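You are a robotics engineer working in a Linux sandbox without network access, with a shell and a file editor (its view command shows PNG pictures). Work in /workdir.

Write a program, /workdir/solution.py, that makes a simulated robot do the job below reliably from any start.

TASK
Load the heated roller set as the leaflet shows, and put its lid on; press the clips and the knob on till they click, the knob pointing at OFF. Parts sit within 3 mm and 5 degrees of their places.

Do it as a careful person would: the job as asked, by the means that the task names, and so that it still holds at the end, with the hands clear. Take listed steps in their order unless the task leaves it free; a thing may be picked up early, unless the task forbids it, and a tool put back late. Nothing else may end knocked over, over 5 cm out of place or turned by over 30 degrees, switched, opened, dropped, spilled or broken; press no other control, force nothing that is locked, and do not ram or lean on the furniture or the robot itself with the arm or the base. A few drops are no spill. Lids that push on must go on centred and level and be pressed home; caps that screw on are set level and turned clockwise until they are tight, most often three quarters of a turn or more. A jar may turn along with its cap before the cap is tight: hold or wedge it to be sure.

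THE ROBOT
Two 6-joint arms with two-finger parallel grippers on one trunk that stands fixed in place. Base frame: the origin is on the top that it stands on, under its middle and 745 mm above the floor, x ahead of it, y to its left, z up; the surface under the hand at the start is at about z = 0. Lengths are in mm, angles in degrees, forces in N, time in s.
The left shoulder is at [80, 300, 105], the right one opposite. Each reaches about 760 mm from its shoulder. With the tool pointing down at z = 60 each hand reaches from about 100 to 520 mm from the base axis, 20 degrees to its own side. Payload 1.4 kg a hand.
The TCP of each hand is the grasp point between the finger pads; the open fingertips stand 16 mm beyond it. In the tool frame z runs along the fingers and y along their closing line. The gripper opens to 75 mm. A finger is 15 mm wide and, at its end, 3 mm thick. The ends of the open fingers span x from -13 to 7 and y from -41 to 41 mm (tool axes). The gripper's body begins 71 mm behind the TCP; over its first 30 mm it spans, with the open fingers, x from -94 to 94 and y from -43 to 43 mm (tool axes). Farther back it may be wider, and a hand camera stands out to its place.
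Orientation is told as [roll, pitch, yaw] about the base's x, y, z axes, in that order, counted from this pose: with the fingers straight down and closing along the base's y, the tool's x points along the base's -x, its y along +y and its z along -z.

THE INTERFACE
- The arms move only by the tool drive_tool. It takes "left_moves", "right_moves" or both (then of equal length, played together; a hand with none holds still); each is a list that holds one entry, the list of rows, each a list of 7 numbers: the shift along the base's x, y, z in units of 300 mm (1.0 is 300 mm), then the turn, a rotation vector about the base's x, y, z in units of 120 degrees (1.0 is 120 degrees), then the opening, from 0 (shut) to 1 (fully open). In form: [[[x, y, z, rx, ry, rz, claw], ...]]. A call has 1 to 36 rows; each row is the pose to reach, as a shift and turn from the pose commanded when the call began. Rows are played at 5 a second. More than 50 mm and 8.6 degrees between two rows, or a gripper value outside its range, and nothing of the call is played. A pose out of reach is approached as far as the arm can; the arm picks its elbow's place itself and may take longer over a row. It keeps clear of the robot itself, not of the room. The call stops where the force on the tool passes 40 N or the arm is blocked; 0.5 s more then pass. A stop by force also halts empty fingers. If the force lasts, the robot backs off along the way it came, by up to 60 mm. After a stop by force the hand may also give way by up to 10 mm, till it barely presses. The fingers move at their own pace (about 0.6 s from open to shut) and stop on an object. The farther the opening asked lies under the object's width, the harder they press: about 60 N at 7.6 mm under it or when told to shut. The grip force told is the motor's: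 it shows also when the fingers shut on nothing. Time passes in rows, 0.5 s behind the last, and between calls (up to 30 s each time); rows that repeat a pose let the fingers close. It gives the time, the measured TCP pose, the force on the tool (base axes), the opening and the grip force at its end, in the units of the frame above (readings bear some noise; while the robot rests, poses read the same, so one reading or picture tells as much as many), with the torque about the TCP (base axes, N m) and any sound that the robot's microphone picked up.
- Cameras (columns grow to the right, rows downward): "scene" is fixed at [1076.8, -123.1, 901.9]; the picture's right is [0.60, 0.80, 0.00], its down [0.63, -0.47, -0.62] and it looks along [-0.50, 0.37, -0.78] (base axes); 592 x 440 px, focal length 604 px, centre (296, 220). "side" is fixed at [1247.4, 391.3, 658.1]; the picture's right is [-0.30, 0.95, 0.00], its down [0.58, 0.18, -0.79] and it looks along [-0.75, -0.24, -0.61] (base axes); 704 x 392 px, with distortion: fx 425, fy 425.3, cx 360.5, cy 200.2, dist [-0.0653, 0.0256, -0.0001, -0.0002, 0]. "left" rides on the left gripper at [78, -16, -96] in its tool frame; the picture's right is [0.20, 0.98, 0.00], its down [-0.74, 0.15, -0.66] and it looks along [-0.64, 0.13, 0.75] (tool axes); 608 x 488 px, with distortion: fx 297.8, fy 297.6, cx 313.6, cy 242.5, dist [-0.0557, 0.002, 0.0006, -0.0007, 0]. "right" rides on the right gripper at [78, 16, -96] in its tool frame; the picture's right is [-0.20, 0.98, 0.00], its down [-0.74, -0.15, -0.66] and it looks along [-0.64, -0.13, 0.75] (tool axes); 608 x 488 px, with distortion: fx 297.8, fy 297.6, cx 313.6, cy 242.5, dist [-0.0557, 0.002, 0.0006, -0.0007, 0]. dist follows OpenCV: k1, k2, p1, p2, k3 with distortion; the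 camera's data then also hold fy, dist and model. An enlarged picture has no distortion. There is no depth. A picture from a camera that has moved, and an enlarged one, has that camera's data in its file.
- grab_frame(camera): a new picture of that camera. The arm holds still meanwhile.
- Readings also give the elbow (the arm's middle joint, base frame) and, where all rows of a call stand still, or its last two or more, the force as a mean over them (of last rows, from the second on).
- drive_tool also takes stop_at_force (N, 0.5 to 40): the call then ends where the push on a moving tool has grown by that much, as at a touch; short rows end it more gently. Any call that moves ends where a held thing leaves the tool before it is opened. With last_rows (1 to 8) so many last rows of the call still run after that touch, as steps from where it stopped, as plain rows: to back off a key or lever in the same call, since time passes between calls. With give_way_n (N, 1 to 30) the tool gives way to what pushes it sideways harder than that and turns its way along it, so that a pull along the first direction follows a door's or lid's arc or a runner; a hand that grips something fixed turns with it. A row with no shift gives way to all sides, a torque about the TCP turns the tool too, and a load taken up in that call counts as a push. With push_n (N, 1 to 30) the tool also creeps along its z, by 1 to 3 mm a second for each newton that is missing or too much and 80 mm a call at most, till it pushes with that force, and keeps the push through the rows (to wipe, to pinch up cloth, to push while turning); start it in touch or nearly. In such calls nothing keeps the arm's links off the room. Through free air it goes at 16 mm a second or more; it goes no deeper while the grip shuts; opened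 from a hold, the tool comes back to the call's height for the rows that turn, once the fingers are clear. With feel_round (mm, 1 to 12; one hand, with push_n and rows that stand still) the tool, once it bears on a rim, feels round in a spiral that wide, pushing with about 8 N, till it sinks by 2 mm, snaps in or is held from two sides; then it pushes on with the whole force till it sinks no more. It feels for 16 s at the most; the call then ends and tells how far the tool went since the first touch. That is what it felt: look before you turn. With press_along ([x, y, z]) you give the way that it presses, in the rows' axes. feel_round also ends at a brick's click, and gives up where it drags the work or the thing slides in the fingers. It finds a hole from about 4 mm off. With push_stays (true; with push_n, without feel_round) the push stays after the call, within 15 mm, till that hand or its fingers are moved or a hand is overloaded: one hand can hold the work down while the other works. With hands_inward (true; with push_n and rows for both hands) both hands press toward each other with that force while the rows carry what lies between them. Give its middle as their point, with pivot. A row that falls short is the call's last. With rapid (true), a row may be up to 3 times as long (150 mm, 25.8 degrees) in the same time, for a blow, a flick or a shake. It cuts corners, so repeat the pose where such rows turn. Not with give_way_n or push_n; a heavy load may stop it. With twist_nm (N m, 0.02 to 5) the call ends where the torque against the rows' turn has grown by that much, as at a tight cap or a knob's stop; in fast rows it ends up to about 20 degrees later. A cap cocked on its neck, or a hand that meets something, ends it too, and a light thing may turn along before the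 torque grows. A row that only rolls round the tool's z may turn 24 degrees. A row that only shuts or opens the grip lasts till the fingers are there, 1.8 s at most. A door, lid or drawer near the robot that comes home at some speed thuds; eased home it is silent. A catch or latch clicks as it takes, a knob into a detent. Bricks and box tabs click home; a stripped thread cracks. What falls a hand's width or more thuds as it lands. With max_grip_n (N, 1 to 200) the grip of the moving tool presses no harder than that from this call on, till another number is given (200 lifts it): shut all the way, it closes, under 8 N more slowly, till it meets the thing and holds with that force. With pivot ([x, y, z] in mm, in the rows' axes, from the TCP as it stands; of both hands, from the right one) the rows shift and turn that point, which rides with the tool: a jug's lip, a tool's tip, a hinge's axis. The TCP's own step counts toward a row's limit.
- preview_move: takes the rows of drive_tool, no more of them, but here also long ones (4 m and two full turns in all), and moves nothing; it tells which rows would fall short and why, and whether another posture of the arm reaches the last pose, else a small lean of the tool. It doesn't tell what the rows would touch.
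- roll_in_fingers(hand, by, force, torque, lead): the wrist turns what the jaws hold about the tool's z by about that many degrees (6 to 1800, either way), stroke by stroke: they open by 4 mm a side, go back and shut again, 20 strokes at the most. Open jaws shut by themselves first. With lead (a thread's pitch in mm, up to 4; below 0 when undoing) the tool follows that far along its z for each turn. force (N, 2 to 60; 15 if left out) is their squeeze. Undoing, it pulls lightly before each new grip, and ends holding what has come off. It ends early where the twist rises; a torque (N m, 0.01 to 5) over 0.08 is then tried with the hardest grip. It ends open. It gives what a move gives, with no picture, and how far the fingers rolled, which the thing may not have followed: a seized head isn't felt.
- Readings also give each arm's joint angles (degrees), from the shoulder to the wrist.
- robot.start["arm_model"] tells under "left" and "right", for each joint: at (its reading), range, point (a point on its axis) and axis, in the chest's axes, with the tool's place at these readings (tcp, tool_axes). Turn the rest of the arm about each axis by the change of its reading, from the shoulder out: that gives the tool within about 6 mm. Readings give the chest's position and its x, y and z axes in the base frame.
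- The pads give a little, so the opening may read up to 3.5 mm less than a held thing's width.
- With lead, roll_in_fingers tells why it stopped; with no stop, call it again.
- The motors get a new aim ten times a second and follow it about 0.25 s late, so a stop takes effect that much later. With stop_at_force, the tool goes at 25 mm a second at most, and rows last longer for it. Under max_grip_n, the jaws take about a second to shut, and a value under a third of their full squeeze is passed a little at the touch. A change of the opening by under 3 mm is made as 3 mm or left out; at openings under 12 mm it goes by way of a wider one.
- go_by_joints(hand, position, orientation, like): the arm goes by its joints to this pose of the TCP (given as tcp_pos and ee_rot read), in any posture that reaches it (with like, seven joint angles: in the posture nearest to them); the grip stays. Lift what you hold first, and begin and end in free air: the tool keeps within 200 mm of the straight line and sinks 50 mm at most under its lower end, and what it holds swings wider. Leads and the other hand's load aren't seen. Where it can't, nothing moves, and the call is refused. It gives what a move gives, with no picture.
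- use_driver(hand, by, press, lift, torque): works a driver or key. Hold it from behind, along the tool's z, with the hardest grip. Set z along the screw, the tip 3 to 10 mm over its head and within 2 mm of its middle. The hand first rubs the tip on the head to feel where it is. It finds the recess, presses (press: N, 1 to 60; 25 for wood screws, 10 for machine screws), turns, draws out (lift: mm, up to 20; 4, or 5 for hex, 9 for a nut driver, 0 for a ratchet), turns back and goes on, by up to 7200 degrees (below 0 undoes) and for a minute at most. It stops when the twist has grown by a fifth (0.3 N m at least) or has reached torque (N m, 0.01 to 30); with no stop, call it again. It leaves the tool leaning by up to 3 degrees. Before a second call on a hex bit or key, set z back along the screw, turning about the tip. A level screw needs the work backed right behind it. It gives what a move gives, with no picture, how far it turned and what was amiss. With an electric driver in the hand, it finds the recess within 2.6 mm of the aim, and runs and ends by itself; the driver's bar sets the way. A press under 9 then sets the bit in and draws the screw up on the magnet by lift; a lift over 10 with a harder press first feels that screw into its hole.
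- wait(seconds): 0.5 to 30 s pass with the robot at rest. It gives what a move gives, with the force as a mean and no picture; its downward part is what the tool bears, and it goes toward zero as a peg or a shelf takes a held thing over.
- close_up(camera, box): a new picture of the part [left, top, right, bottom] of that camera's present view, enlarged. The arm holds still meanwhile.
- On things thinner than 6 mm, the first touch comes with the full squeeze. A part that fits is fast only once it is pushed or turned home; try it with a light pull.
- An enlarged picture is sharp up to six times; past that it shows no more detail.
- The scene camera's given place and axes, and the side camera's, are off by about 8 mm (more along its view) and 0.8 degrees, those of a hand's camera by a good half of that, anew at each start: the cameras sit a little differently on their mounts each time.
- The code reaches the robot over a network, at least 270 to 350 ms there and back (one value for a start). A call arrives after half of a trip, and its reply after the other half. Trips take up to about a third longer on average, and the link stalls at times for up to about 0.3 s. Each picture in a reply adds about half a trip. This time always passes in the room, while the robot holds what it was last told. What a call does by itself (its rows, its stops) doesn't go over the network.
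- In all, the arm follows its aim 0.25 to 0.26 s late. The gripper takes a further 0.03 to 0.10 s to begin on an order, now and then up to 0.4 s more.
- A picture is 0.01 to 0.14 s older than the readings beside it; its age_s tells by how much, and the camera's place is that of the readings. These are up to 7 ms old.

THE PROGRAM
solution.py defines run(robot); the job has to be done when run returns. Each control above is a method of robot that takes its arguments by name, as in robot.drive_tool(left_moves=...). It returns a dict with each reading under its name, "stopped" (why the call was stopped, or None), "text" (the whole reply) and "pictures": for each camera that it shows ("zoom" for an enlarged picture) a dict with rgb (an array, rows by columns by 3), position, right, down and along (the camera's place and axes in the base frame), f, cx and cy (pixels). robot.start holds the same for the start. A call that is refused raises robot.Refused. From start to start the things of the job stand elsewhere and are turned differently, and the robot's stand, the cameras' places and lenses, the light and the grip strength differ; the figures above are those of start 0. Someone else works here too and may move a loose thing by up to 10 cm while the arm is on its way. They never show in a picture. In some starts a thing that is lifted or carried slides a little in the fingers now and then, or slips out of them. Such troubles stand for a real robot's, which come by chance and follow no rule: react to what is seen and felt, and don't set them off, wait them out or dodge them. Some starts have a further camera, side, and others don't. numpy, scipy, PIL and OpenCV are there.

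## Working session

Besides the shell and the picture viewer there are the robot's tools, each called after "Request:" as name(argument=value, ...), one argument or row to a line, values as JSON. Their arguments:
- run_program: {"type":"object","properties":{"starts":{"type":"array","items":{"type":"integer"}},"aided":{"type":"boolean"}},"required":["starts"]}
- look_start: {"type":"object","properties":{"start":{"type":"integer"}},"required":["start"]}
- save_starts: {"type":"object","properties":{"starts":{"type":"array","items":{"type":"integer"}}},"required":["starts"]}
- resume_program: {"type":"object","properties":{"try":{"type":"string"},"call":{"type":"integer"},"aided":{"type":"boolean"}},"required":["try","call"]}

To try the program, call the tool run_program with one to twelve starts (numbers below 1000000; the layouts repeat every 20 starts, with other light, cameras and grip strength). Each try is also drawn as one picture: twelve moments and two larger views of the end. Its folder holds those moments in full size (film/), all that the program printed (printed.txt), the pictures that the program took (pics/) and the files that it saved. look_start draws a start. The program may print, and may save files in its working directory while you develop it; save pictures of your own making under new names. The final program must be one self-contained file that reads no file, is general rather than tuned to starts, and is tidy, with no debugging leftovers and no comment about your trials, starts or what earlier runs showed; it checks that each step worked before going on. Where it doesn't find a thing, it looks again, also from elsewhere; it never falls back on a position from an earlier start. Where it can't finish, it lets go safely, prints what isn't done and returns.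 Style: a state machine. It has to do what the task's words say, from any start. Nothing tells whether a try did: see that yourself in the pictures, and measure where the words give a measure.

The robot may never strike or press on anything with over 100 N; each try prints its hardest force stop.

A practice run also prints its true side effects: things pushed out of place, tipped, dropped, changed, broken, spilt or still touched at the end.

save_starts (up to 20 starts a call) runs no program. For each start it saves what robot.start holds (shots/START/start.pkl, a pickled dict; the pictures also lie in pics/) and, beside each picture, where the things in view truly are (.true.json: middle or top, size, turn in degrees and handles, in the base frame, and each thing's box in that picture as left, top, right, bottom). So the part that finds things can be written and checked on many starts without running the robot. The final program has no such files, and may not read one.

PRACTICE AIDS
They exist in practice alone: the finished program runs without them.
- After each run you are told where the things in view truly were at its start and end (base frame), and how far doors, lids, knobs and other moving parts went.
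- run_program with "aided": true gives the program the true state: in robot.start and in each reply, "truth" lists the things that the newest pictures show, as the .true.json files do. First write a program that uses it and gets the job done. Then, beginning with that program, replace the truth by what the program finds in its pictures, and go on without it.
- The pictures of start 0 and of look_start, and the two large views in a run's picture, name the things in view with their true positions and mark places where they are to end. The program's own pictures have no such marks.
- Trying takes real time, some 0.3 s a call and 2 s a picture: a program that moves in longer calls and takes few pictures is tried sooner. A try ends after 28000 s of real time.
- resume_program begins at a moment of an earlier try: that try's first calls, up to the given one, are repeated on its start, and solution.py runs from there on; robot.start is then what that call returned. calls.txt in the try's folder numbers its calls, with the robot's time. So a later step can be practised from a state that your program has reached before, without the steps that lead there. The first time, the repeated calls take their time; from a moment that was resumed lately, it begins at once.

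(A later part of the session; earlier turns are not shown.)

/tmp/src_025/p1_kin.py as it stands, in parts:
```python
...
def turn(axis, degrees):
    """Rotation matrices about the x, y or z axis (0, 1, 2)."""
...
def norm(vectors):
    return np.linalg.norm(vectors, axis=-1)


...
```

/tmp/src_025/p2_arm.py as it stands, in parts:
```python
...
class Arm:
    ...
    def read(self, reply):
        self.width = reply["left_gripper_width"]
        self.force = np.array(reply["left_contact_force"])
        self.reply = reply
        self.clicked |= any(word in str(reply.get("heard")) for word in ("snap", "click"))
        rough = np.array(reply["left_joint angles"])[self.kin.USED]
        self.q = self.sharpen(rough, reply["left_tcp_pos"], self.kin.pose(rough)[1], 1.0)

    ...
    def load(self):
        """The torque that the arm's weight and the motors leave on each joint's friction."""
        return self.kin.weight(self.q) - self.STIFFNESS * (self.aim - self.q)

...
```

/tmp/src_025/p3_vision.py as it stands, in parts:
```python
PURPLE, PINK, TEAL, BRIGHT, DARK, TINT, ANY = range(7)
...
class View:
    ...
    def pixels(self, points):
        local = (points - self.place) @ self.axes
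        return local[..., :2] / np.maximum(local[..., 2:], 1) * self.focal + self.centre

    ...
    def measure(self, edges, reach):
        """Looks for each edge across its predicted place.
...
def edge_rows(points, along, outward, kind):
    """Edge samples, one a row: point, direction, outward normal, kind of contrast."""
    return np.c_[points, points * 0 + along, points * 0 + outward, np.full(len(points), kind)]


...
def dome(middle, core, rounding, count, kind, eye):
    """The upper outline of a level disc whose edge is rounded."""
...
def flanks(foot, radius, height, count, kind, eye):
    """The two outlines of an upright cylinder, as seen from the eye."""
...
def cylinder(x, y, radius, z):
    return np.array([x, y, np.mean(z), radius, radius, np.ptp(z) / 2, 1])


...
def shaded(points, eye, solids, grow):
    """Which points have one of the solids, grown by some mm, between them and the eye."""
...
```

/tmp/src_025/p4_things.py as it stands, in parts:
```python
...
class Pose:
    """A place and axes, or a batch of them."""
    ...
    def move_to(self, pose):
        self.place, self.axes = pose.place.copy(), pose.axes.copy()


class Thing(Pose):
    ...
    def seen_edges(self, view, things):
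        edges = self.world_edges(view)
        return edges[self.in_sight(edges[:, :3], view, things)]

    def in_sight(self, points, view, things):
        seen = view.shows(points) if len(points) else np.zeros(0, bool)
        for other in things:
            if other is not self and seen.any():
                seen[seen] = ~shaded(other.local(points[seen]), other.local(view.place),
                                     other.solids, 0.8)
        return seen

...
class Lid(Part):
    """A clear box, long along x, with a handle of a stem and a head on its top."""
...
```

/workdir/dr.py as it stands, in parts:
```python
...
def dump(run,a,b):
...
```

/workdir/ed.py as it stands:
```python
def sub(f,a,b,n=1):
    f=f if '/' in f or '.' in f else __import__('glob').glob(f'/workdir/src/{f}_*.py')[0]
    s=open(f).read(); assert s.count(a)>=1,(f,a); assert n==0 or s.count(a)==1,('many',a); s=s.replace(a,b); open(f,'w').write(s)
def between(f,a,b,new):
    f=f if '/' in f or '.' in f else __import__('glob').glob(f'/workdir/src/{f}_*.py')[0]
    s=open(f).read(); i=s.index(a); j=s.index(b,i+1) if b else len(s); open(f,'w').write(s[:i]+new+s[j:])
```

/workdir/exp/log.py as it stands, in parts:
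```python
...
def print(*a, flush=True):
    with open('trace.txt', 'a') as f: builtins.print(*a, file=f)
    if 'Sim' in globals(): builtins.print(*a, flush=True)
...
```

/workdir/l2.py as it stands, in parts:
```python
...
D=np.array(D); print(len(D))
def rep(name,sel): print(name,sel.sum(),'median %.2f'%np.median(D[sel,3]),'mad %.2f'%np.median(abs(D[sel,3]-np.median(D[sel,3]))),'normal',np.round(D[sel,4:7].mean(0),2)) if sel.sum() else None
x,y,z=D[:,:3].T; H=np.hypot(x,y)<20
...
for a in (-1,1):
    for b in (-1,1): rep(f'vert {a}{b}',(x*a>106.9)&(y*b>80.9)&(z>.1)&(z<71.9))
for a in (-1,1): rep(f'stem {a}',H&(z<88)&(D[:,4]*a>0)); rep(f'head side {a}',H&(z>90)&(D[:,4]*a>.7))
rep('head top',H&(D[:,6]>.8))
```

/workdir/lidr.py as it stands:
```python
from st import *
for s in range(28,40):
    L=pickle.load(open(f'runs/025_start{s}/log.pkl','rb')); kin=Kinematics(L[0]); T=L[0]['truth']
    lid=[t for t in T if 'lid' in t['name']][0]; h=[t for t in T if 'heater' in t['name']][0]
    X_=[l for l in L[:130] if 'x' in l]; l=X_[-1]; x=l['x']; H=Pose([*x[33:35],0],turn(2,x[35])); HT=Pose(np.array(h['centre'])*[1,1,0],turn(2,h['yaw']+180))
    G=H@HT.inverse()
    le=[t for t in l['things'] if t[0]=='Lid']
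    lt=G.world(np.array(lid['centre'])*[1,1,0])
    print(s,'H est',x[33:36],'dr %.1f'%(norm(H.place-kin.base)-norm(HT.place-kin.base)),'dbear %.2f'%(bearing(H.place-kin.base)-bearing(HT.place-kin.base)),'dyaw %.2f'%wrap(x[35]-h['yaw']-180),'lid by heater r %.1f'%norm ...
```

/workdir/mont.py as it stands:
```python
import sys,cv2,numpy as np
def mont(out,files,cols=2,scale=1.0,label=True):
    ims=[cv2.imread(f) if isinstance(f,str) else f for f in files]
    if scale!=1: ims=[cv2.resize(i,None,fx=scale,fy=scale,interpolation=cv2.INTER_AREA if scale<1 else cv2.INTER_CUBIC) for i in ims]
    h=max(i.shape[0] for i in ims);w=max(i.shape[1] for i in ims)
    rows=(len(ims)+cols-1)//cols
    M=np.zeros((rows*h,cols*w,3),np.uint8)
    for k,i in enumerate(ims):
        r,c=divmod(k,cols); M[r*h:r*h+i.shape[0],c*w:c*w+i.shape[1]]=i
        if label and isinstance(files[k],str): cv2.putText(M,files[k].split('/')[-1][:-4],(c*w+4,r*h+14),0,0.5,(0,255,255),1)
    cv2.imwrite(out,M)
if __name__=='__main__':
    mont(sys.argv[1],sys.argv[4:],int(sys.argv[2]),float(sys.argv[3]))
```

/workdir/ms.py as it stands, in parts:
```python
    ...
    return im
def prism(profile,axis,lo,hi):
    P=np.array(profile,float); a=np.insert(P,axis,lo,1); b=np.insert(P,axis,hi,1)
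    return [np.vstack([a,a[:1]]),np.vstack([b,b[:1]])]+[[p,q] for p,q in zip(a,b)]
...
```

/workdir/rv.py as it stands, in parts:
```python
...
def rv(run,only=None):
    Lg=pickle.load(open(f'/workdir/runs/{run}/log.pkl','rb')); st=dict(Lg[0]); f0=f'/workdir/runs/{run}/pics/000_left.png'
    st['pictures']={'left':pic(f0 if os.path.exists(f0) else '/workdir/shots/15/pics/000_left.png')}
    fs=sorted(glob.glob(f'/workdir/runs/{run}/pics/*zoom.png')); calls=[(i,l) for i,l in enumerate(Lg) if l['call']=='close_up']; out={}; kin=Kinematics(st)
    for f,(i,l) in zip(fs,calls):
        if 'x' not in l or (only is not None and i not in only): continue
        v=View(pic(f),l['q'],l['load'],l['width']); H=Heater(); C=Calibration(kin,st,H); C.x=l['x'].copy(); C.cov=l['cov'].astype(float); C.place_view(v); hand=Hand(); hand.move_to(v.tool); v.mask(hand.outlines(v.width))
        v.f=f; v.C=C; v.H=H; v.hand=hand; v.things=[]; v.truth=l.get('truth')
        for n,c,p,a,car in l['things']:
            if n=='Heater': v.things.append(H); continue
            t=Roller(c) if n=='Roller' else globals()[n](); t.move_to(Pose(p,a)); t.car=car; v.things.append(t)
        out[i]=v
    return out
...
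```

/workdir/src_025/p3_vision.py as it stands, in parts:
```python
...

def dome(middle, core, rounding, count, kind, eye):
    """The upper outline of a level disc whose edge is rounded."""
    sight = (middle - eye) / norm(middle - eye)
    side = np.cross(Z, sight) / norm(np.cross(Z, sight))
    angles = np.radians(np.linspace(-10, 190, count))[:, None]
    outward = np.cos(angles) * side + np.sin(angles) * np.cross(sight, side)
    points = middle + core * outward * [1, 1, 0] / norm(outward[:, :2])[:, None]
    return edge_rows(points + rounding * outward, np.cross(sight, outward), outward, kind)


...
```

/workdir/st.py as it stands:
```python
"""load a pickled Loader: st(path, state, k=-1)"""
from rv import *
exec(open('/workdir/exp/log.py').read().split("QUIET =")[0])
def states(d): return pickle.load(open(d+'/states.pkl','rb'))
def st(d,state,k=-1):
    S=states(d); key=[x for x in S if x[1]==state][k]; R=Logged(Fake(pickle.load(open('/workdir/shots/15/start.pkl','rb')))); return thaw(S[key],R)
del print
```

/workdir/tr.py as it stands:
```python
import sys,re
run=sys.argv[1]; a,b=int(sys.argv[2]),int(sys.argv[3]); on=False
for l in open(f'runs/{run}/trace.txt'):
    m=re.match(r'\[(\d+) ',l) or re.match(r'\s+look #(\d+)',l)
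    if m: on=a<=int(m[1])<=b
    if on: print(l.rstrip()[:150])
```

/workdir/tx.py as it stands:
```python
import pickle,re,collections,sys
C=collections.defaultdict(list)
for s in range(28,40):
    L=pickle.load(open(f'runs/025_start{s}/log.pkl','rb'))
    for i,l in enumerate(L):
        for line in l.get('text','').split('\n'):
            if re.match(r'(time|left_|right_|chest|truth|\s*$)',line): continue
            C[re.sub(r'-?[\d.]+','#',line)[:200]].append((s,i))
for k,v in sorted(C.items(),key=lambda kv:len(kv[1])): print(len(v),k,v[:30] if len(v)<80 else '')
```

```bash
cd /workdir && timeout 300 python3 tx.py | cut -c1-420; cat tx2.py; timeout 300 python3 tx2.py | cut -c1-220 | head -70
```

```text
1 left hand out of reach, approached as far as the arm can: row # (row #: the arm is stretched; short by # mm and # degrees) [(32, 164)]
1 heard: thud, thud [(33, 299)]
1 stopped in row # (left hand): the held thing left the tool; the commanded pose is now the measured one [(36, 77)]
1 stopped in row # (left hand): the arm was blocked (hand on something outside); the commanded pose is now the measured one [(36, 359)]
1 heard: pop [(36, 554)]
1 heard: pop, pop [(36, 596)]
2 stopped in row # (left hand): the force on the tool passed its limit at # N (the readings are from after the stop); the commanded pose is now the measured one [(32, 244), (35, 461)]
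3 stopped in row # (left hand): the arm was blocked; the commanded pose is now the measured one [(29, 478), (31, 459), (37, 458)]
3 left hand out of reach, approached as far as the arm can: row # (row #: joint # at its end (# is at the shoulder); short by # mm and # degrees) [(32, 224), (34, 145), (34, 147)]
24 left hand out of reach, approached as far as the arm can: row # (row #: the arm would meet the robot's body; short by # mm and # degrees) [(30, 120), (30, 121), (31, 31), (31, 32), (31, 33), (32, 124), (32, 127), (32, 128), (32, 153), (32, 154), (32, 228), (32, 230), (32, 231), (32, 232), (32, 235), (32, 236), (32, 238), (32, 241), (33, 149), (34, 29), (34, 31), (34, 32), (34, 33), (34, 132)]
32 heard: snap [(28, 308), (29, 328), (29, 370), (29, 403), (29, 436), (29, 462), (30, 449), (30, 486), (30, 523), (31, 345), (31, 378), (31, 413), (31, 459), (31, 487), (35, 309), (35, 343), (35, 374), (35, 411), (35, 435), (36, 323), (36, 565), (36, 592), (37, 308), (37, 344), (37, 380), (37, 417), (37, 441), (39, 327), (39, 363), (39, 397)]
122 stops so far: #, the hardest at # N 
454 stops so far: # 
1546 # times; it has an f, cx and cy of its own 
4217 left joints allow a turn about the tool's z of: [#, #] 
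from st import *
import re
for s in range(28,40):
    L=pickle.load(open(f'runs/025_start{s}/log.pkl','rb')); kin=Kinematics(L[0])
    for i,l in enumerate(L):
        m=re.search(r'out of reach.*',l.get('text',''))
        if m:
            q=np.array(l['left_joint angles'])[kin.USED]; p,R=kin.pose(q); cam=p+R@Hand.CAMERA
            print(s,i,'n',len(l['args']['left_moves'][0]),m[0][48:].replace("the arm would meet the robot's body",'BODY'),'q',q,'tcp',p,'cam',cam,'r %.0f'%norm((cam-kin.base)[:2]))
30 120 n 5 row 2 (row 2: BODY; short by 4.0 mm and 2.0 degrees) q [ 68.2 -44.7 155.8  40.3 142.6  52.6] tcp [221.4 194.5  69.6] cam [ 86.8 177.5  52.2] r 125
30 121 n 5 row 5 (row 5: BODY; short by 5.0 mm and 1.0 degrees) q [ 68.1 -45.4 156.6  38.7 141.3  52.3] tcp [220.3 190.3  66.7] cam [ 85.3 174.5  50.9] r 128
31 31 n 5 row 2 (row 2: BODY; short by 4.0 mm and 2.0 degrees) q [ 69.7 -44.1 160.5  22.6 136.   35.3] tcp [222.2 155.5  58.9] cam [ 87.8 173.   39.8] r 130
31 32 n 5 row 2 (row 2: BODY; short by 5.0 mm and 2.0 degrees) q [ 69.7 -44.1 160.5  22.6 136.   35.3] tcp [222.2 155.5  58.9] cam [ 87.8 173.   39.8] r 130
31 33 n 5 row 2 (row 2: BODY; short by 7.0 mm and 2.0 degrees) q [ 69.7 -44.1 160.5  22.6 136.   35.3] tcp [222.2 155.5  58.9] cam [ 87.8 173.   39.8] r 130
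32 124 n 9 row 4 (row 4: BODY; short by 13.0 mm and 2.0 degrees) q [ 68.6 -54.7 154.6  42.2 135.7  45.2] tcp [209.5 184.5  88. ] cam [ 73.2 185.7  74.8] r 115
32 127 n 5 row 2 (row 2: BODY; short by 4.0 mm and 0.0 degrees) q [ 67.2 -50.5 153.8  42.1 136.   47.1] tcp [213.2 186.   83. ] cam [ 76.8 181.3  72.8] r 120
32 128 n 5 row 2 (row 2: BODY; short by 9.0 mm and 1.0 degrees) q [ 66.7 -49.8 153.8  42.1 136.4  47.1] tcp [214.8 188.4  81.8] cam [ 78.5 182.   71.4] r 119
32 153 n 5 row 2 (row 2: BODY; short by 4.0 mm and 0.0 degrees) q [ 70.4 -44.7 154.   43.4 140.9  54.9] tcp [212.8 187.2  73.1] cam [ 77.2 173.9  60.4] r 127
32 154 n 5 row 2 (row 2: BODY; short by 12.0 mm and 2.0 degrees) q [ 70.3 -44.6 154.1  43.4 140.9  54.3] tcp [212.9 188.4  72.3] cam [ 77.2 175.8  59.6] r 125
32 164 n 5 row 1 (row 1: the arm is stretched; short by 29.0 mm and 5.0 degrees) q [17.  58.9 17.5 49.9 91.1  0.1] tcp [670.5 116.6 179.7] cam [535.4 137.3 172.4] r 503
32 224 n 10 row 5 (row 5: joint 4 at its end (1 is at the shoulder); short by 8.0 mm and 1.0 degrees) q [ 17.8 -18.9 116.3  86.7  79.1 -90.2] tcp [223.1 259.9 137.9] cam [244.6 362.6 225.7] r 195
32 228 n 8 row 1 (row 1: BODY; short by 14.0 mm and 2.0 degrees) q [ 27.1 -49.8 152.9  39.4 113.7  25. ] tcp [243.7 261.9  68.8] cam [112.2 228.1  85.5] r 89
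32 230 n 5 row 1 (row 1: BODY; short by 41.0 mm and 7.0 degrees) q [ 27.1 -49.9 153.   39.4 113.7  25. ] tcp [243.5 262.   68.4] cam [111.9 228.2  85.1] r 89
32 231 n 5 row 1 (row 1: BODY; short by 41.0 mm and 8.0 degrees) q [ 27.1 -49.9 153.   39.5 113.7  25. ] tcp [243.1 262.2  68.2] cam [111.6 228.4  85.1] r 88
32 232 n 5 row 1 (row 1: BODY; short by 43.0 mm and 7.0 degrees) q [ 27.1 -49.9 153.   39.5 113.7  25. ] tcp [243.1 262.2  68.2] cam [111.6 228.4  85.1] r 88
32 235 n 11 row 1 (row 1: BODY; short by 18.0 mm and 4.0 degrees) q [ 27.2 -50.1 153.1  39.5 113.5  24.7] tcp [242.7 261.6  68. ] cam [110.9 228.9  84.9] r 88
32 236 n 34 row 1 (row 1: BODY; short by 22.0 mm and 1.0 degrees) q [ 27.  -49.8 155.   38.2 113.4  24.7] tcp [240.5 263.1  57.6] cam [109.1 229.9  76.2] r 86
32 238 n 36 row 1 (row 1: BODY; short by 7.0 mm and 7.0 degrees) q [ 26.9 -50.  155.2  37.8 113.4  24.7] tcp [241.4 263.1  57.7] cam [109.9 229.7  75.6] r 86
32 241 n 36 row 1 (row 1: BODY; short by 5.0 mm and 3.0 degrees) q [ 33.  -44.8 154.1  38.4 120.2  30.8] tcp [241.8 258.3  54.4] cam [111.9 218.9  71.3] r 96
33 149 n 8 row 2 (row 2: BODY; short by 7.0 mm and 1.0 degrees) q [  8.3 -51.8 157.3  25.4  94.9   3.8] tcp [276.6 279.8  70.1] cam [140.4 267.3  73.3] r 87
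34 29 n 9 row 5 (row 5: BODY; short by 6.0 mm and 0.0 degrees) q [ 67.6 -49.6 162.   22.7 131.8  35.6] tcp [219.2 154.8  60.7] cam [ 84.5 172.1  43.6] r 130
34 31 n 5 row 2 (row 2: BODY; short by 10.0 mm and 3.0 degrees) q [ 67.5 -49.4 162.   22.4 131.8  35.7] tcp [219.7 154.3  60.7] cam [ 85.  171.2  43.6] r 131
34 32 n 5 row 2 (row 2: BODY; short by 8.0 mm and 2.0 degrees) q [ 67.2 -49.4 162.1  22.4 131.8  35.9] tcp [220.3 155.3  60.1] cam [ 85.4 171.2  43.1] r 131
34 33 n 5 row 2 (row 2: BODY; short by 9.0 mm and 3.0 degrees) q [ 66.8 -49.3 162.6  22.2 131.8  36.2] tcp [220.7 157.5  57. ] cam [ 85.6 172.1  40.5] r 130
34 132 n 9 row 3 (row 3: BODY; short by 9.0 mm and 1.0 degrees) q [ 59.8 -49.5 152.7  50.5 138.4  57.8] tcp [218.9 225.1  78.3] cam [ 88.1 185.4  72. ] r 118
34 145 n 14 row 9 (row 9: joint 4 at its end (1 is at the shoulder); short by 3.0 mm and 1.0 degrees) q [56.   6.8 81.6 86.  91.2  9.1] tcp [210.9  70.2 190.5] cam [132.  127.9 286.3] r 186
34 147 n 18 row 1 (row 1: joint 4 at its end (1 is at the shoulder); short by 8.0 mm and 1.0 degrees) q [56.1  6.7 81.2 86.9 91.3  9.3] tcp [209.1  72.3 192.8] cam [130.4 129.2 289.2] r 185
```

```bash
cd /workdir && python3 - <<'E'
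import re,numpy as np
rows=[]
for s in range(28,40):
    T=open(f'runs/025_start{s}/trace.txt').read().split('\n'); last=None
    for l in T:
        if l.startswith('inserted'): last=[float(x) for x in re.findall(r'-?[\d.]+',l)]
        if l.startswith('seated') and last and 'roller' in l:
            v=[float(x) for x in re.findall(r'-?[\d.]+',l)]
            rows.append([s,*last,*v[:5]]); last=None
R=np.array(rows); np.set_printoptions(precision=1,suppress=True,linewidth=200)
print(len(R))
for lo,hi in ((0,6),(6,12),(12,20),(20,31)):
    k=(R[:,4]>=lo)&(R[:,4]<hi); d=R[k]
    print(lo,hi,k.sum(),'x',np.percentile(d[:,1],[0,10,50,90,100]),'y',np.percentile(d[:,2],[0,10,50,90,100]),'dz',np.percentile(d[:,3]-d[:,4],[0,10,50,90,100]))
print(R[(abs(R[:,1])>3.5)|(abs(R[:,2])>3)|(R[:,3]-R[:,4]>5)])
print('seated',np.percentile(R[:,5:],[0,5,50,95,100],axis=0))
E
python3 -c "
import pickle;s=pickle.load(open('/workdir/shots/15/start.pkl','rb'));print(s['arm_model']['left']['range'])"; ls runs/025_start39; cat runs/025_start39/printed.txt | head
```

```text
123
0 6 117 x [-21.4  -0.6   0.2   3.7  30.8] y [-9.6 -1.5 -0.3  0.7 18.5] dz [-5.3 -3.6 -0.9  7.9 37.7]
6 12 3 x [-0.6 -0.5 -0.3  0.2  0.3] y [0.3 0.3 0.4 1.  1.2] dz [-4.2 -3.8 -2.2 -1.9 -1.8]
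12 20 2 x [-0.2 -0.2  0.   0.2  0.3] y [-0.9 -0.8 -0.2  0.5  0.6] dz [-5.6 -5.2 -3.8 -2.4 -2. ]
20 31 1 x [5.3 5.3 5.3 5.3 5.3] y [0.2 0.2 0.2 0.2 0.2] dz [-2.9 -2.9 -2.9 -2.9 -2.9]
[[ 28.    7.7  -2.4  23.    4.    1.    0.3  -1.7  -0.   -0.1]
 [ 28.    4.5  -0.9   5.5   4.    1.    0.4  -2.4   0.1   0.3]
 [ 29.    3.8  -0.6   4.3   4.    0.9   0.4  -2.4   0.    0.4]
 [ 29.    5.3   0.2  27.1  30.    1.    0.4  -1.9  -0.2   0.1]
 [ 30.    4.2  -2.1  30.7   4.    1.    0.4  -0.8  -0.7  -0.5]
 [ 30.   -0.   -0.4  11.6   4.    1.    0.4  -2.5   0.4   0.3]
 [ 30.    2.7  -1.8   9.9   4.    1.    0.4  -2.3   0.3   1. ]
 [ 30.    0.5  -0.2  12.4   4.    1.    0.6  -0.6   0.3  -0.2]
 [ 30.    4.5  -2.1  10.6   4.    0.9   0.6  -3.9   0.5   1. ]
 [ 31.    0.7  -0.9  21.9   4.    1.    0.4  -2.   -0.3   0.2]
 [ 31.    1.4   3.6  10.    4.    1.    0.7  -0.6   1.7   0.1]
 [ 31.    6.9  -2.8  31.5   4.    0.9   0.4  -1.8   0.1   0.1]
 [ 31.   -0.7   0.4  13.2   4.    0.9   0.6  -1.4   0.1   1.3]
 [ 32.    1.6  -0.   18.9   4.    1.    0.5  -1.3   0.4  -0.1]
 [ 32.  -17.5   0.5   5.5   4.    0.    0.3   0.    0.    0. ]
 [ 32.    3.6  18.5  19.8   4.    0.    0.3   0.    0.    0. ]
 [ 33.    3.7  -1.2   3.5   4.    1.    0.3  -1.3   0.2  -0.2]
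 [ 33.    3.7  -1.1  -1.3   4.    0.9   0.3  -0.1   0.   -0.5]
 [ 33.  -21.4   6.3  -0.8   4.    0.    0.3   0.    0.    0. ]
 [ 33.   30.8  -9.6   9.6   4.    0.6   0.3   0.3   0.8  -0.9]
 [ 34.    3.7  -1.9   5.5   4.    0.9   0.4  -2.4   1.   -0. ]
 [ 35.   10.9  -2.2  17.7   4.    1.    0.3  -2.3   0.    0.3]
 [ 36.    7.4  -3.8  41.7   4.    1.    0.7  -0.4  -0.4  -0.1]
 [ 36.    2.6  -2.3  27.3   4.    1.    0.4  -1.3   0.3  -0.4]
 [ 36.    1.2   0.1   9.4   4.    1.    0.5  -1.    0.7   0.9]
 [ 36.    5.7  -0.3  33.5   4.    1.    0.6  -0.4   1.5  -0.3]
 [ 36.    5.    0.1   8.    4.    1.    0.5  -1.4  -0.2   0.3]]
seated [[ 0.   0.3 -5.  -1.9 -0.9]
 [ 0.8  0.3 -4.5 -0.5 -0.5]
 [ 1.   0.5 -1.7  0.3  0.1]
 [ 1.   0.7 -0.2  1.6  1.3]
 [ 1.   0.8  0.3  2.3  1.8]]
[[-148.0, 173.0], [-88.0, 118.0], [0.0, 0.0], [2.0, 175.0], [-88.0, 88.0], [2.0, 178.0], [-118.0, 118.0]]
calls.txt
film
film.png
log.pkl
pics
printed.txt
solution.py
states.pkl
trace.txt
t 1533.5 troubles ['large r: things are not where they were', 'lid: things are not where they were', 'lid: it did not go on', 'lid: it did not go on', 'lid: it did not go on', 'lid: it did not go on', 'lid: it did not go on', 'lid: it did not go on']
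```

View /workdir/start0/pics/000_side.png

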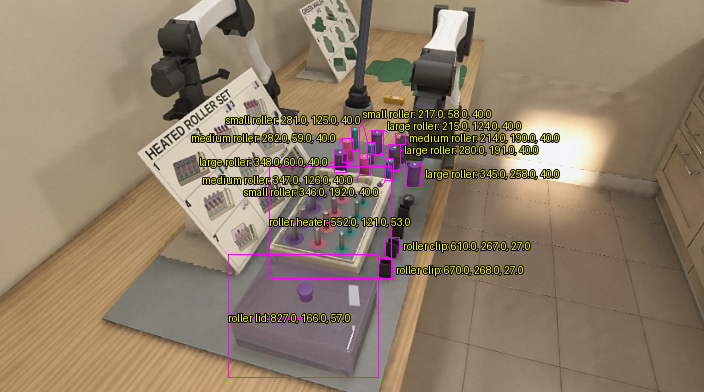

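View /workdir/runs/025_start39/film.png

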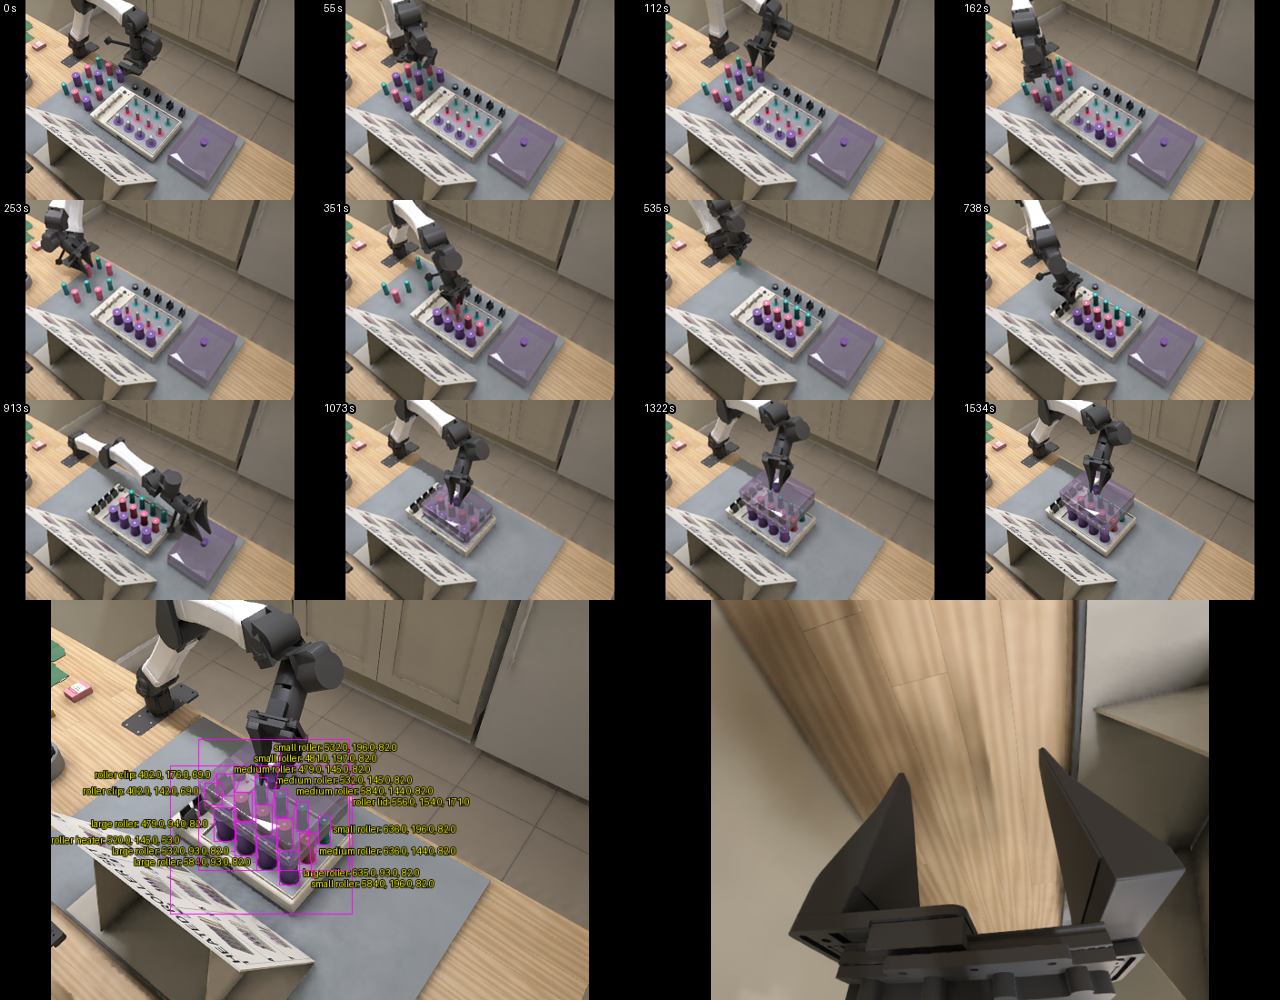

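```bash
cd /workdir && timeout 200 python3 lidr.py | cut -c1-150; for s in 35 37 39 29 31; do grep -n "^stretch" runs/025_start$s/trace.txt; done; python3 tr.py 025_start39 465 560
```

```text
28 H est [521.1 150.5  -0.3] dr -30.7 dbear 1.18 dyaw 0.68 lid by heater r 745.1 est-that [ 23.5 -26.    6. ] off [-0.   0.  -0.4  1.5 -0.6  2.3] stan
29 H est [534.1 117.   -1.6] dr -5.5 dbear -1.55 dyaw -0.57 lid by heater r 764.4 est-that [3.6 0.7 6.5] off [-0.   0.  -0.1  1.5 -2.3  2.6] stand [ 0
30 H est [552.7 116.1  -0. ] dr 1.8 dbear -0.96 dyaw -1.03 lid by heater r 781.2 est-that [3.6 3.1 5.5] off [-0.   0.3  0.5 -1.3 -2.2  0.1] stand [ 0.
31 H est [560.8 130.3  -1.7] dr 8.9 dbear 0.13 dyaw 0.35 lid by heater r 788.3 est-that [ 5.7 -0.5  7.5] off [ 0.   0.2 -0.2 -2.5  0.4  2.8] stand [ 0
32 H est [548.1 117.7   0.7] dr 0.5 dbear -0.13 dyaw -0.26 lid by heater r 776.3 est-that [] off [ 0.   0.2  0.1 -0.5 -0.   0.2] stand [ 0.1 -0.8 -1.2
33 H est [566.3 122.8  -0.2] dr 21.6 dbear -1.42 dyaw -0.18 lid by heater r 793.5 est-that [-20.6  18.9   5.6] off [ 0.   0.4 -0.   1.4 -0.1  0.8] sta
34 H est [562.9 149.9   1. ] dr 10.0 dbear 1.26 dyaw 1.00 lid by heater r 784.2 est-that [10.2 -1.3  6.5] off [ 0.   0.5 -0.5 -2.7  1.4 -2.4] stand [ 
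35 H est [538.6 129.5  -0.8] dr -6.8 dbear -1.73 dyaw -0.76 lid by heater r 765.9 est-that [ 6.4 -0.5  6.8] off [ 0.   0.2 -0.2  1.8 -2.7  1.4] stand 
36 H est [557.7 142.5   0.3] dr 7.1 dbear 0.31 dyaw 0.26 lid by heater r 781.0 est-that [6.6 0.5 7.3] off [ 0.  -0.1  0.5 -2.4  0.9  3.7] stand [-0.  
37 H est [545.5 141.8   0.2] dr -4.2 dbear -0.18 dyaw 0.24 lid by heater r 769.5 est-that [ 4.  -1.5  6. ] off [ 0.   0.2 -0.7  1.4  0.2  1.1] stand [
38 H est [544.  145.7   0.3] dr -6.9 dbear 0.19 dyaw 0.30 lid by heater r 767.0 est-that [ 5.5 -0.2  5.9] off [-0.  -0.1  0.5  0.6  1.  -2.4] stand [ 
39 H est [545.  139.3   0.1] dr -3.9 dbear -0.46 dyaw 0.08 lid by heater r 769.4 est-that [ 5.3 -2.   5.1] off [ 0.   0.3  0.1  0.8 -0.3  3.1] stand [
411:stretch 30 84 0 -7 3 -34.851322868502905 [10.3 76.5 24.4 -7.2 92.6 -1. ]
417:stretch 0 84 0 -7 3 -31.126753091633248 [10.3 76.6 24.  -6.9 92.6 -1. ]
431:stretch 0 84 -8 1 1 -21.364612568956435 [ 9.2 76.2 26.2 -8.7 92.1  6.9]
451:stretch 10 82 0 5 3 -9.760393779247472 [10.  75.4 25.7 -5.3 92.7 -1. ]
457:stretch 0 82 0 5 3 -7.109059682912109 [10.  75.2 26.  -5.4 92.7 -1.1]
477:stretch 0 82 0 3 1 -10.72827865451626 [10.  75.8 24.8 -4.8 92.6 -1.1]
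401:stretch 36 84 -8 -7 1 -38.702776732728296 [ 8.4 76.3 25.2 -6.9 89.1  7.1]
411:stretch 0 84 -8 -7 1 -34.431290391948195 [ 8.4 76.  25.8 -7.1 89.2  7.1]
422:stretch 0 84 -8 -3 1 -27.56719575855412 [ 8.5 76.4 25.5 -7.3 89.2  7.1]
433:stretch 0 84 0 -1 1 -17.453755227044656 [ 8.8 75.6 26.4 -7.3 89.7 -0.9]
429:stretch 20 86 -8 -1 1 -28.71412715668708 [  8.5  77.3  25.2 -10.3  89.6   5.2]
435:stretch 0 86 -8 -1 1 -25.427854046298666 [  8.5  77.1  25.7 -10.5  89.6   5.2]
444:stretch 10 82 0 3 3 -13.531471030337224 [ 9.  76.7 23.5 -3.9 90.3 -2.8]
450:stretch 0 82 0 3 3 -11.062317097990267 [ 9.  76.6 23.8 -4.1 90.3 -2.8]
424:stretch 30 84 -8 -5 1 -34.06263369661368 [10.9 76.8 24.2 -7.3 91.7  5.5]
434:stretch 0 84 0 -5 1 -31.151850754457186 [11.5 76.8 24.2 -7.3 92.3 -2.5]
  look #465 due seen 88.0 0.92 4.2 at [502.3 140.3 135.6] lean 26 heading -0
  look #480 due seen 83.0 0.92 0.5 at [493.4 147.2 154.7] lean 22 heading -25
[480 907s] choose
[480 907s] stretch
stretch 0 86 -8 -1 1 -25.427854046298666 [  8.5  77.1  25.7 -10.5  89.6   5.2]
[480 907s] approach
  look #482   0.0 0.0 0.0 at [809.4 180.2 132.7] lean 85 heading -9
lid: things are not where they were
[482 914s] recover
[484 918s] search
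  look #486  seen 50.0 0.98 0.5 at [557.1 295.6 209.3] lean 41 heading -36
[486 922s] choose
[486 922s] stretch
stretch 10 82 0 3 3 -13.531471030337224 [ 9.  76.7 23.5 -3.9 90.3 -2.8]
[486 922s] move_heater
  look #488 due seen 87.0 0.85 4.5 at [482.9 144.1 134.8] lean 26 heading 0
  look #501 due seen 84.0 0.95 0.2 at [473.3 150.4 156.5] lean 23 heading -25
[501 962s] choose
[501 962s] stretch
stretch 0 82 0 3 3 -11.062317097990267 [ 9.  76.6 23.8 -4.1 90.3 -2.8]
[501 962s] approach
  look #503   0.0 0.0 0.0 at [801.9 182.8 162.5] lean 84 heading -9
  look #505   0.0 0.0 0.0 at [807.4 180.9 101. ] lean 82 heading -17
[505 972s] grasp
[509 981s] carry
[509 981s] set_down
  look #516   11.0 0.0 0.0 at [435.7 153.3 268.3] lean 39 heading -19
    fit lid [554.9 135.3 113.4] 0.50 1.92 moved [0. 0. 0.]
[516 998s] choose
[516 998s] approach
  look #518   0.0 0.0 0.0 at [555.6 135.4 240.4] lean 60 heading 20
  look #520   0.0 0.0 0.0 at [553.3 139.5 199.1] lean 58 heading 28
[520 1006s] grasp
[523 1012s] carry
  look #525   0.0 0.0 0.0 at [525.6 214.2 233.5] lean 60 heading -70
    fit lid [525.8 214.  140.4] 0.00 0.25 moved [0. 0. 0.]
    fit lid [525.8 214.  140.4] 0.00 0.25 moved [0. 0. 0.]
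[525 1019s] align
  look #527   0.0 0.0 0.0 at [553.  143.9 212.3] lean 60 heading -70
    fit lid [552.  144.  119.2] 0.00 0.25 moved [0. 0. 0.]
    fit lid [552.  144.  119.2] 0.00 0.25 moved [0. 0. 0.]
  look #529   0.0 0.0 0.0 at [549.4 142.4 157.3] lean 60 heading -71
    fit lid [548.1 142.2  64.2] 0.00 0.25 moved [0. 0. 0.]
    fit lid [548.1 142.2  64.2] 0.00 0.25 moved [0. 0. 0.]
[531 1030s] insert
inserted [2.6 0.6 9.7] -2.0
[534 1037s] align
  look #536   0.0 0.0 0.0 at [551.1 144.4 225.3] lean 61 heading -70
    fit lid [552.4 143.9 132.2] 0.00 0.25 moved [0. 0. 0.]
    fit lid [552.4 143.9 132.2] 0.00 0.25 moved [0. 0. 0.]
  look #540   0.0 0.0 0.0 at [550.3 144.8 158.5] lean 60 heading -70
    fit lid [550.5 145.   65.4] 0.00 0.25 moved [0. 0. 0.]
    fit lid [550.5 145.   65.4] 0.00 0.25 moved [0. 0. 0.]
[542 1051s] insert
inserted [-1.6 -1.   8.1] -2.0
[545 1058s] align
  look #547   0.0 0.0 0.0 at [549.5 140.8 220.3] lean 60 heading -70
    fit lid [549.3 140.4 127.2] 0.00 0.25 moved [0. 0. 0.]
    fit lid [549.3 140.4 127.2] 0.00 0.25 moved [0. 0. 0.]
  look #551   0.0 0.0 0.0 at [549.1 142.3 159.7] lean 60 heading -71
    fit lid [548.2 142.1  66.6] 0.00 0.25 moved [0. 0. 0.]
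    fit lid [548.2 142.1  66.6] 0.00 0.25 moved [0. 0. 0.]
[555 1075s] insert
inserted [ 1.9 -1.3  9.1] -2.0
[558 1082s] align
  look #560   0.0 0.0 0.0 at [552.1 144.3 220.5] lean 61 heading -70
    fit lid [551.9 143.6 127.3] 0.00 0.25 moved [0. 0. 0.]
    fit lid [551.9 143.6 127.3] 0.00 0.25 moved [0. 0. 0.]
```

```bash
cd /workdir && ls runs/025_start39/film runs/025_start31/film runs/025_start37/film runs/025_start29/film; ls runs/01[5-9]*/pics runs/02[0-3]*/pics | grep -c scene; python3 - <<'E'
import cv2,glob
f=sorted(glob.glob('/workdir/runs/025_start39/film/*'))
im=cv2.imread(f[8]); print(f[8],im.shape)
cv2.imwrite('/workdir/v/a.png',cv2.resize(im[60:380,140:520],None,fx=3,fy=3,interpolation=cv2.INTER_CUBIC))
E
```

```text
runs/025_start29/film:
00_0s.png
01_32s.png
02_89s.png
03_118s.png
04_171s.png
05_217s.png
06_303s.png
07_383s.png
08_530s.png
09_655s.png
10_853s.png
11_935s.png

runs/025_start31/film:
00_0s.png
01_48s.png
02_81s.png
03_121s.png
04_183s.png
05_229s.png
06_319s.png
07_398s.png
08_548s.png
09_754s.png
10_837s.png
11_971s.png

runs/025_start37/film:
00_0s.png
01_57s.png
02_96s.png
03_163s.png
04_227s.png
05_324s.png
06_453s.png
07_622s.png
08_812s.png
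09_1000s.png
10_1171s.png
11_1332s.png

runs/025_start39/film:
00_0s.png
01_55s.png
02_112s.png
03_162s.png
04_253s.png
05_351s.png
06_535s.png
07_738s.png
08_913s.png
09_1073s.png
10_1322s.png
11_1534s.png
8
/workdir/runs/025_start39/film/08_913s.png (400, 640, 3)
```

View /workdir/v/a.png

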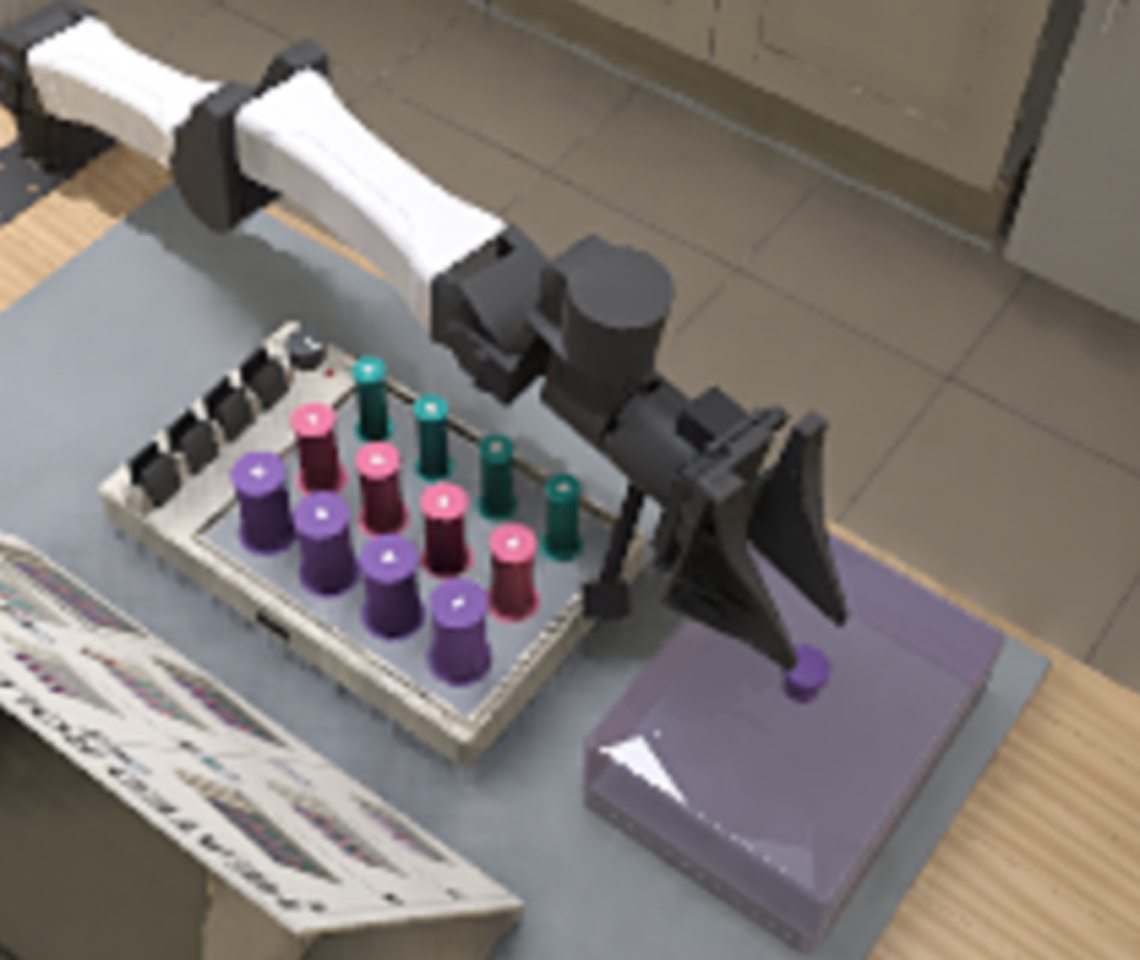

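```bash
cd /workdir && cat rp.py | head -30; cat ms.py | head -30; python3 - <<'E'
from ed import *
between('p3','def dome(','def prism(','''def outline(corners, spacing, kind, eye):
    """The outline of a convex body, given by points on it, as seen from the eye."""
    sight = np.clip(eye, corners.min(0), corners.max(0)) - eye + 1e-6
    local = (corners - eye) @ np.linalg.svd(sight[None])[2].T
    flat = local[:, 1:] / np.maximum(abs(local[:, :1]), 1)
    loop = corners[cv2.convexHull(np.float32(flat), returnPoints=False)[:, 0]]
    sides = np.roll(loop, -1, axis=0) - loop
    lengths = norm(sides)
    ends = np.cumsum(lengths)
    marks = np.arange(spacing / 2, ends[-1], spacing)
    index = np.searchsorted(ends, marks)
    along = sides[index] / lengths[index, None]
    points = loop[index] + along * (marks - (ends - lengths)[index])[:, None]
    outward = np.cross(points - eye, along)
    outward *= (np.sign(((points - corners.mean(0)) * outward).sum(1)) / norm(outward))[:, None]
    return edge_rows(points, along, outward, kind)


def rounded(core, levels):
    """Points on a body whose level sections are a rectangle, grown by a radius at each height."""
    ways = turn(2, np.arange(7.5, 360, 15))[..., 0]
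    return np.vstack([np.sign(ways) * [*core, 0] + radius * ways + z * Z for z, radius in levels])


''')
E
cat > l4.py <<'E'
from rv import *
from scipy.optimize import least_squares
def shapes(p):
    hx,hy,rc,rt,top,z0,rs,rh,h0,h1,rr=p
    a=np.radians([0,30,60,90])
    body=rounded((hx-rc,hy-rc),[(z0,rc)]+[(top-rt+rt*np.sin(t),rc-rt+rt*np.cos(t)) for t in a])
    stem=rounded((0,0),[(73,rs),(87,rs)])
    head=rounded((0,0),[(h0,rh)]+[(h1-rr+rr*np.sin(t),rh-rr+rr*np.cos(t)) for t in a])
    return body,stem,head
P0=np.array([107,81,9,5,72,0,10.5,13.4,90,96,1.5]); PS=np.array([1,1,3,3,1,1,1,1,2,1,1])
views=[]
for s in (29,30,31,32,34,35,36,37,38,39):
    run=f'025_start{s}'; L=pickle.load(open(f'runs/{run}/log.pkl','rb')); ks=[i for i,l in enumerate(L[:330]) if 'x' in l and i>6]
    for k,v in rv(run,ks).items():
        lid=Lid(); lid.move_to(v.H@Pose([275,40,9],turn(2,90))); eye=lid.local(v.place)
        if norm(eye)>480 or eye[2]<100: continue
        th=[t for t in v.things if not isinstance(t,Lid)]
        if len(v.H.seen_edges(v,th))<120: continue
        views.append((s,k,v,lid,th))
print(len(views)); pickle.dump([(s,k) for s,k,*_ in views],open('/tmp/lv.pkl','wb'))
def world(lid,e):
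    e=e.copy(); e[:,:9]=(e[:,:9].reshape(-1,3,3)@lid.axes.T).reshape(-1,9); e[:,:3]+=lid.place; return e
p=P0.copy()
for it in range(2):
    D=[]
    for s,k,v,lid,th in views:
        eye=lid.local(v.place); b,st,h=shapes(p)
        for j,own in enumerate((outline(b,6,TINT,eye),flanks(75*Z,p[6],10,5,TINT,eye),outline(h,2.5,TINT,eye))):
            if j==1: own=own[~shaded(own[:,:3],eye,cylinder(0,0,15,(89,96))[None],0)]
            if j==2: own=own[own[:,8]>-.3]
            if not len(own): continue
            e=world(lid,own); ok=lid.in_sight(e[:,:3],v,th); e=e[ok]
            if len(e)<3: continue
            n,f,g=v.measure(e,4)
            if g.any(): D.append((v,lid,j,f[g],norm(e[g,:3]-v.place)/v.focal,own[ok][g],s))
    def res(p):
        S=shapes(p); out=[]
        for v,lid,j,f,sc,_,s in D:
            hull=cv2.convexHull(np.float32(v.pixels(lid.world(S[j]))))[:,0].astype(float); d=np.roll(hull,-1,0)-hull; n=d[:,::-1]*[1,-1]/norm(d)[:,None]
            n*=np.sign(((hull-hull.mean(0))*n).sum(1))[:,None]
            out.append((((f[:,None]-hull)*n).sum(-1)).max(1)*sc)
        return np.r_[np.concatenate(out),3*(p-P0)/PS]
    p=least_squares(res,p,loss='cauchy',f_scale=.7,diff_step=None,x_scale=PS,jac=lambda p:np.array([(res(p+.2*e)-res(p-.2*e))/.4 for e in np.eye(len(p))]).T,max_nfev=8).x
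    r=res(p)[:-len(p)]; print(np.round(p,2).tolist(),len(r),np.median(abs(r)))
own=np.vstack([d[5] for d in D]); J=np.concatenate([[d[2]]*len(d[3]) for d in D]); x,y,z=own[:,:3].T
def rep(name,sel): print(name,sel.sum(),'median %.2f'%np.median(r[sel]),'mad %.2f'%np.median(abs(r[sel]-np.median(r[sel])))) if sel.sum() else None
for nm,c in (('x+',(x>99)&(abs(y)<70)),('x-',(x<-99)&(abs(y)<70)),('y+',(y>73)&(abs(x)<96)),('y-',(y<-73)&(abs(x)<96))):
    rep('bottom '+nm,c&(z<2)); rep('top '+nm,c&(z>65))
for a in (-1,1):
    for b in (-1,1): rep(f'vert {a}{b}',(x*a>96)&(y*b>70)&(z>2)&(z<65))
for a in (-1,1): rep(f'stem {a}',(J==1)&(own[:,6]*a>0)); rep(f'head side {a}',(J==2)&(own[:,6]*a>.7))
rep('head top',(J==2)&(abs(own[:,6])<.5))
E
timeout 560 python3 l4.py
```

```text
"""replay helpers"""
import glob,pickle,json,sys,os,time
for f in sorted(glob.glob('/workdir/src/p*.py')): exec(compile(open(f).read(),f,'exec'))
from mont import mont
np.set_printoptions(precision=2,suppress=True,linewidth=200)
class Fake:
    Refused=Exception
    def __init__(s,start): s.start=start
def pic(f):
    d=json.load(open(f[:-4]+'.json')); d['rgb']=cv2.imread(f)[:,:,::-1].copy(); return d
def load(run):
    Lg=pickle.load(open(f'/workdir/runs/{run}/log.pkl','rb')); st=dict(Lg[0]); st['pictures']={'left':pic(f'/workdir/runs/{run}/pics/000_left.png')}
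    fs=sorted(glob.glob(f'/workdir/runs/{run}/pics/*zoom.png')); calls=[(i,l) for i,l in enumerate(Lg) if l['call']=='close_up']
    return Fake(st),[(f,dict(l,n=i)) for f,(i,l) in zip(fs,calls)]
def paint(v,pts,z=1,col=(0,255,255),im=None,box=None):
    if im is None: im=cv2.resize(v.rgb[:,:,::-1].astype(np.uint8),None,fx=z,fy=z,interpolation=cv2.INTER_CUBIC)
    for u in v.pixels(np.array(pts,float).reshape(-1,3)):
        if abs(u).max()<3000: cv2.circle(im,tuple(np.round(((u+.5)*z-.5)*8).astype(int).tolist()),6,col,-1,cv2.LINE_AA,3)
    return im
from rp import *
def loadV(run):
    out={}
    for d in pickle.load(open(f'/tmp/V_{run}.pkl','rb')):
        v=View.__new__(View); v.__dict__=d; out[int(v.f[-12:-9])]=v
    return out
def tri(V,obs):
    A=np.zeros((3,3));b=np.zeros(3)
    for k,u in obs.items():
        v=V[k]; r=v.rays(np.array(u,float)); r/=norm(r); P=np.eye(3)-np.outer(r,r); A+=P; b+=P@v.place
    p=np.linalg.solve(A,b); return p,[float(np.round(norm(V[k].pixels(p)-u),1)) for k,u in obs.items()]
def on(v,u,axis,val):
    r=v.rays(np.array(u,float)); return v.place+r*(val-v.place[axis])/r[axis]
def wire(v,lines,z=1,gain=1,crop=None,col=(0,255,255),im=None):
    if im is None: im=cv2.resize(np.clip(255*(v.rgb[:,:,::-1]/255)**(1/gain),0,255).astype(np.uint8),None,fx=z,fy=z,interpolation=cv2.INTER_CUBIC)
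    for l in lines:
        l=np.array(l,float)
        if ((l-v.place)@v.axes[:,2]).min()<5: continue
        u=(v.pixels(l)+.5)*z-.5
        if abs(u).max()<5000: cv2.polylines(im,[np.round(u*8).astype(np.int32)],False,col,1,cv2.LINE_AA,3)
    if crop is not None: im=im[int(crop[1]*z):int(crop[3]*z),int(crop[0]*z):int(crop[2]*z)]
    return im
def prism(profile,axis,lo,hi):
    P=np.array(profile,float); a=np.insert(P,axis,lo,1); b=np.insert(P,axis,hi,1)
    return [np.vstack([a,a[:1]]),np.vstack([b,b[:1]])]+[[p,q] for p,q in zip(a,b)]
def ring(c,r,n=40): t=np.linspace(0,2*np.pi,n); return np.array(c)+r*np.c_[np.cos(t),np.sin(t),0*t]
def around(v,p,half,z,lines=[],gain=1):
    u=v.pixels(np.array(p,float)); h=half*v.focal/((np.array(p)-v.place)@v.axes[:,2]); s=z/(2*h)
    w=View.__new__(View); w.__dict__=dict(v.__dict__); w.focal=v.focal*s; w.centre=(v.centre-u)*s+z/2
    w.rgb=cv2.warpAffine(v.rgb,np.array([[s,0,z/2-u[0]*s],[0,s,z/2-u[1]*s]]),(z,z),flags=cv2.INTER_CUBIC).clip(0,255); return w
165
[106.99, 80.33, 9.44, 7.07, 72.57, 0.18, 10.36, 13.05, 104.28, 95.92, 1.59] 14764 0.5169751236307565
[106.96, 80.29, 9.45, 7.13, 72.6, 0.13, 10.35, 15.6, 92.47, 97.32, 5.66] 14074 0.5162719448240793
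bottom x+ 360 median 0.11 mad 0.52
top x+ 2823 median 0.00 mad 0.78
bottom x- 28 median 0.88 mad 0.05
top x- 1401 median -0.01 mad 0.57
bottom y+ 554 median -0.08 mad 0.20
top y- 3163 median 0.07 mad 0.48
vert -1-1 3 median 0.96 mad 0.06
vert -11 151 median 0.14 mad 0.34
vert 1-1 97 median 0.21 mad 0.74
vert 11 1340 median -0.11 mad 0.44
stem -1 587 median -0.18 mad 0.22
head side -1 298 median 0.38 mad 0.92
stem 1 626 median 0.20 mad 0.25
head side 1 355 median 0.49 mad 1.32
head top 1126 median -0.10 mad 0.52
```

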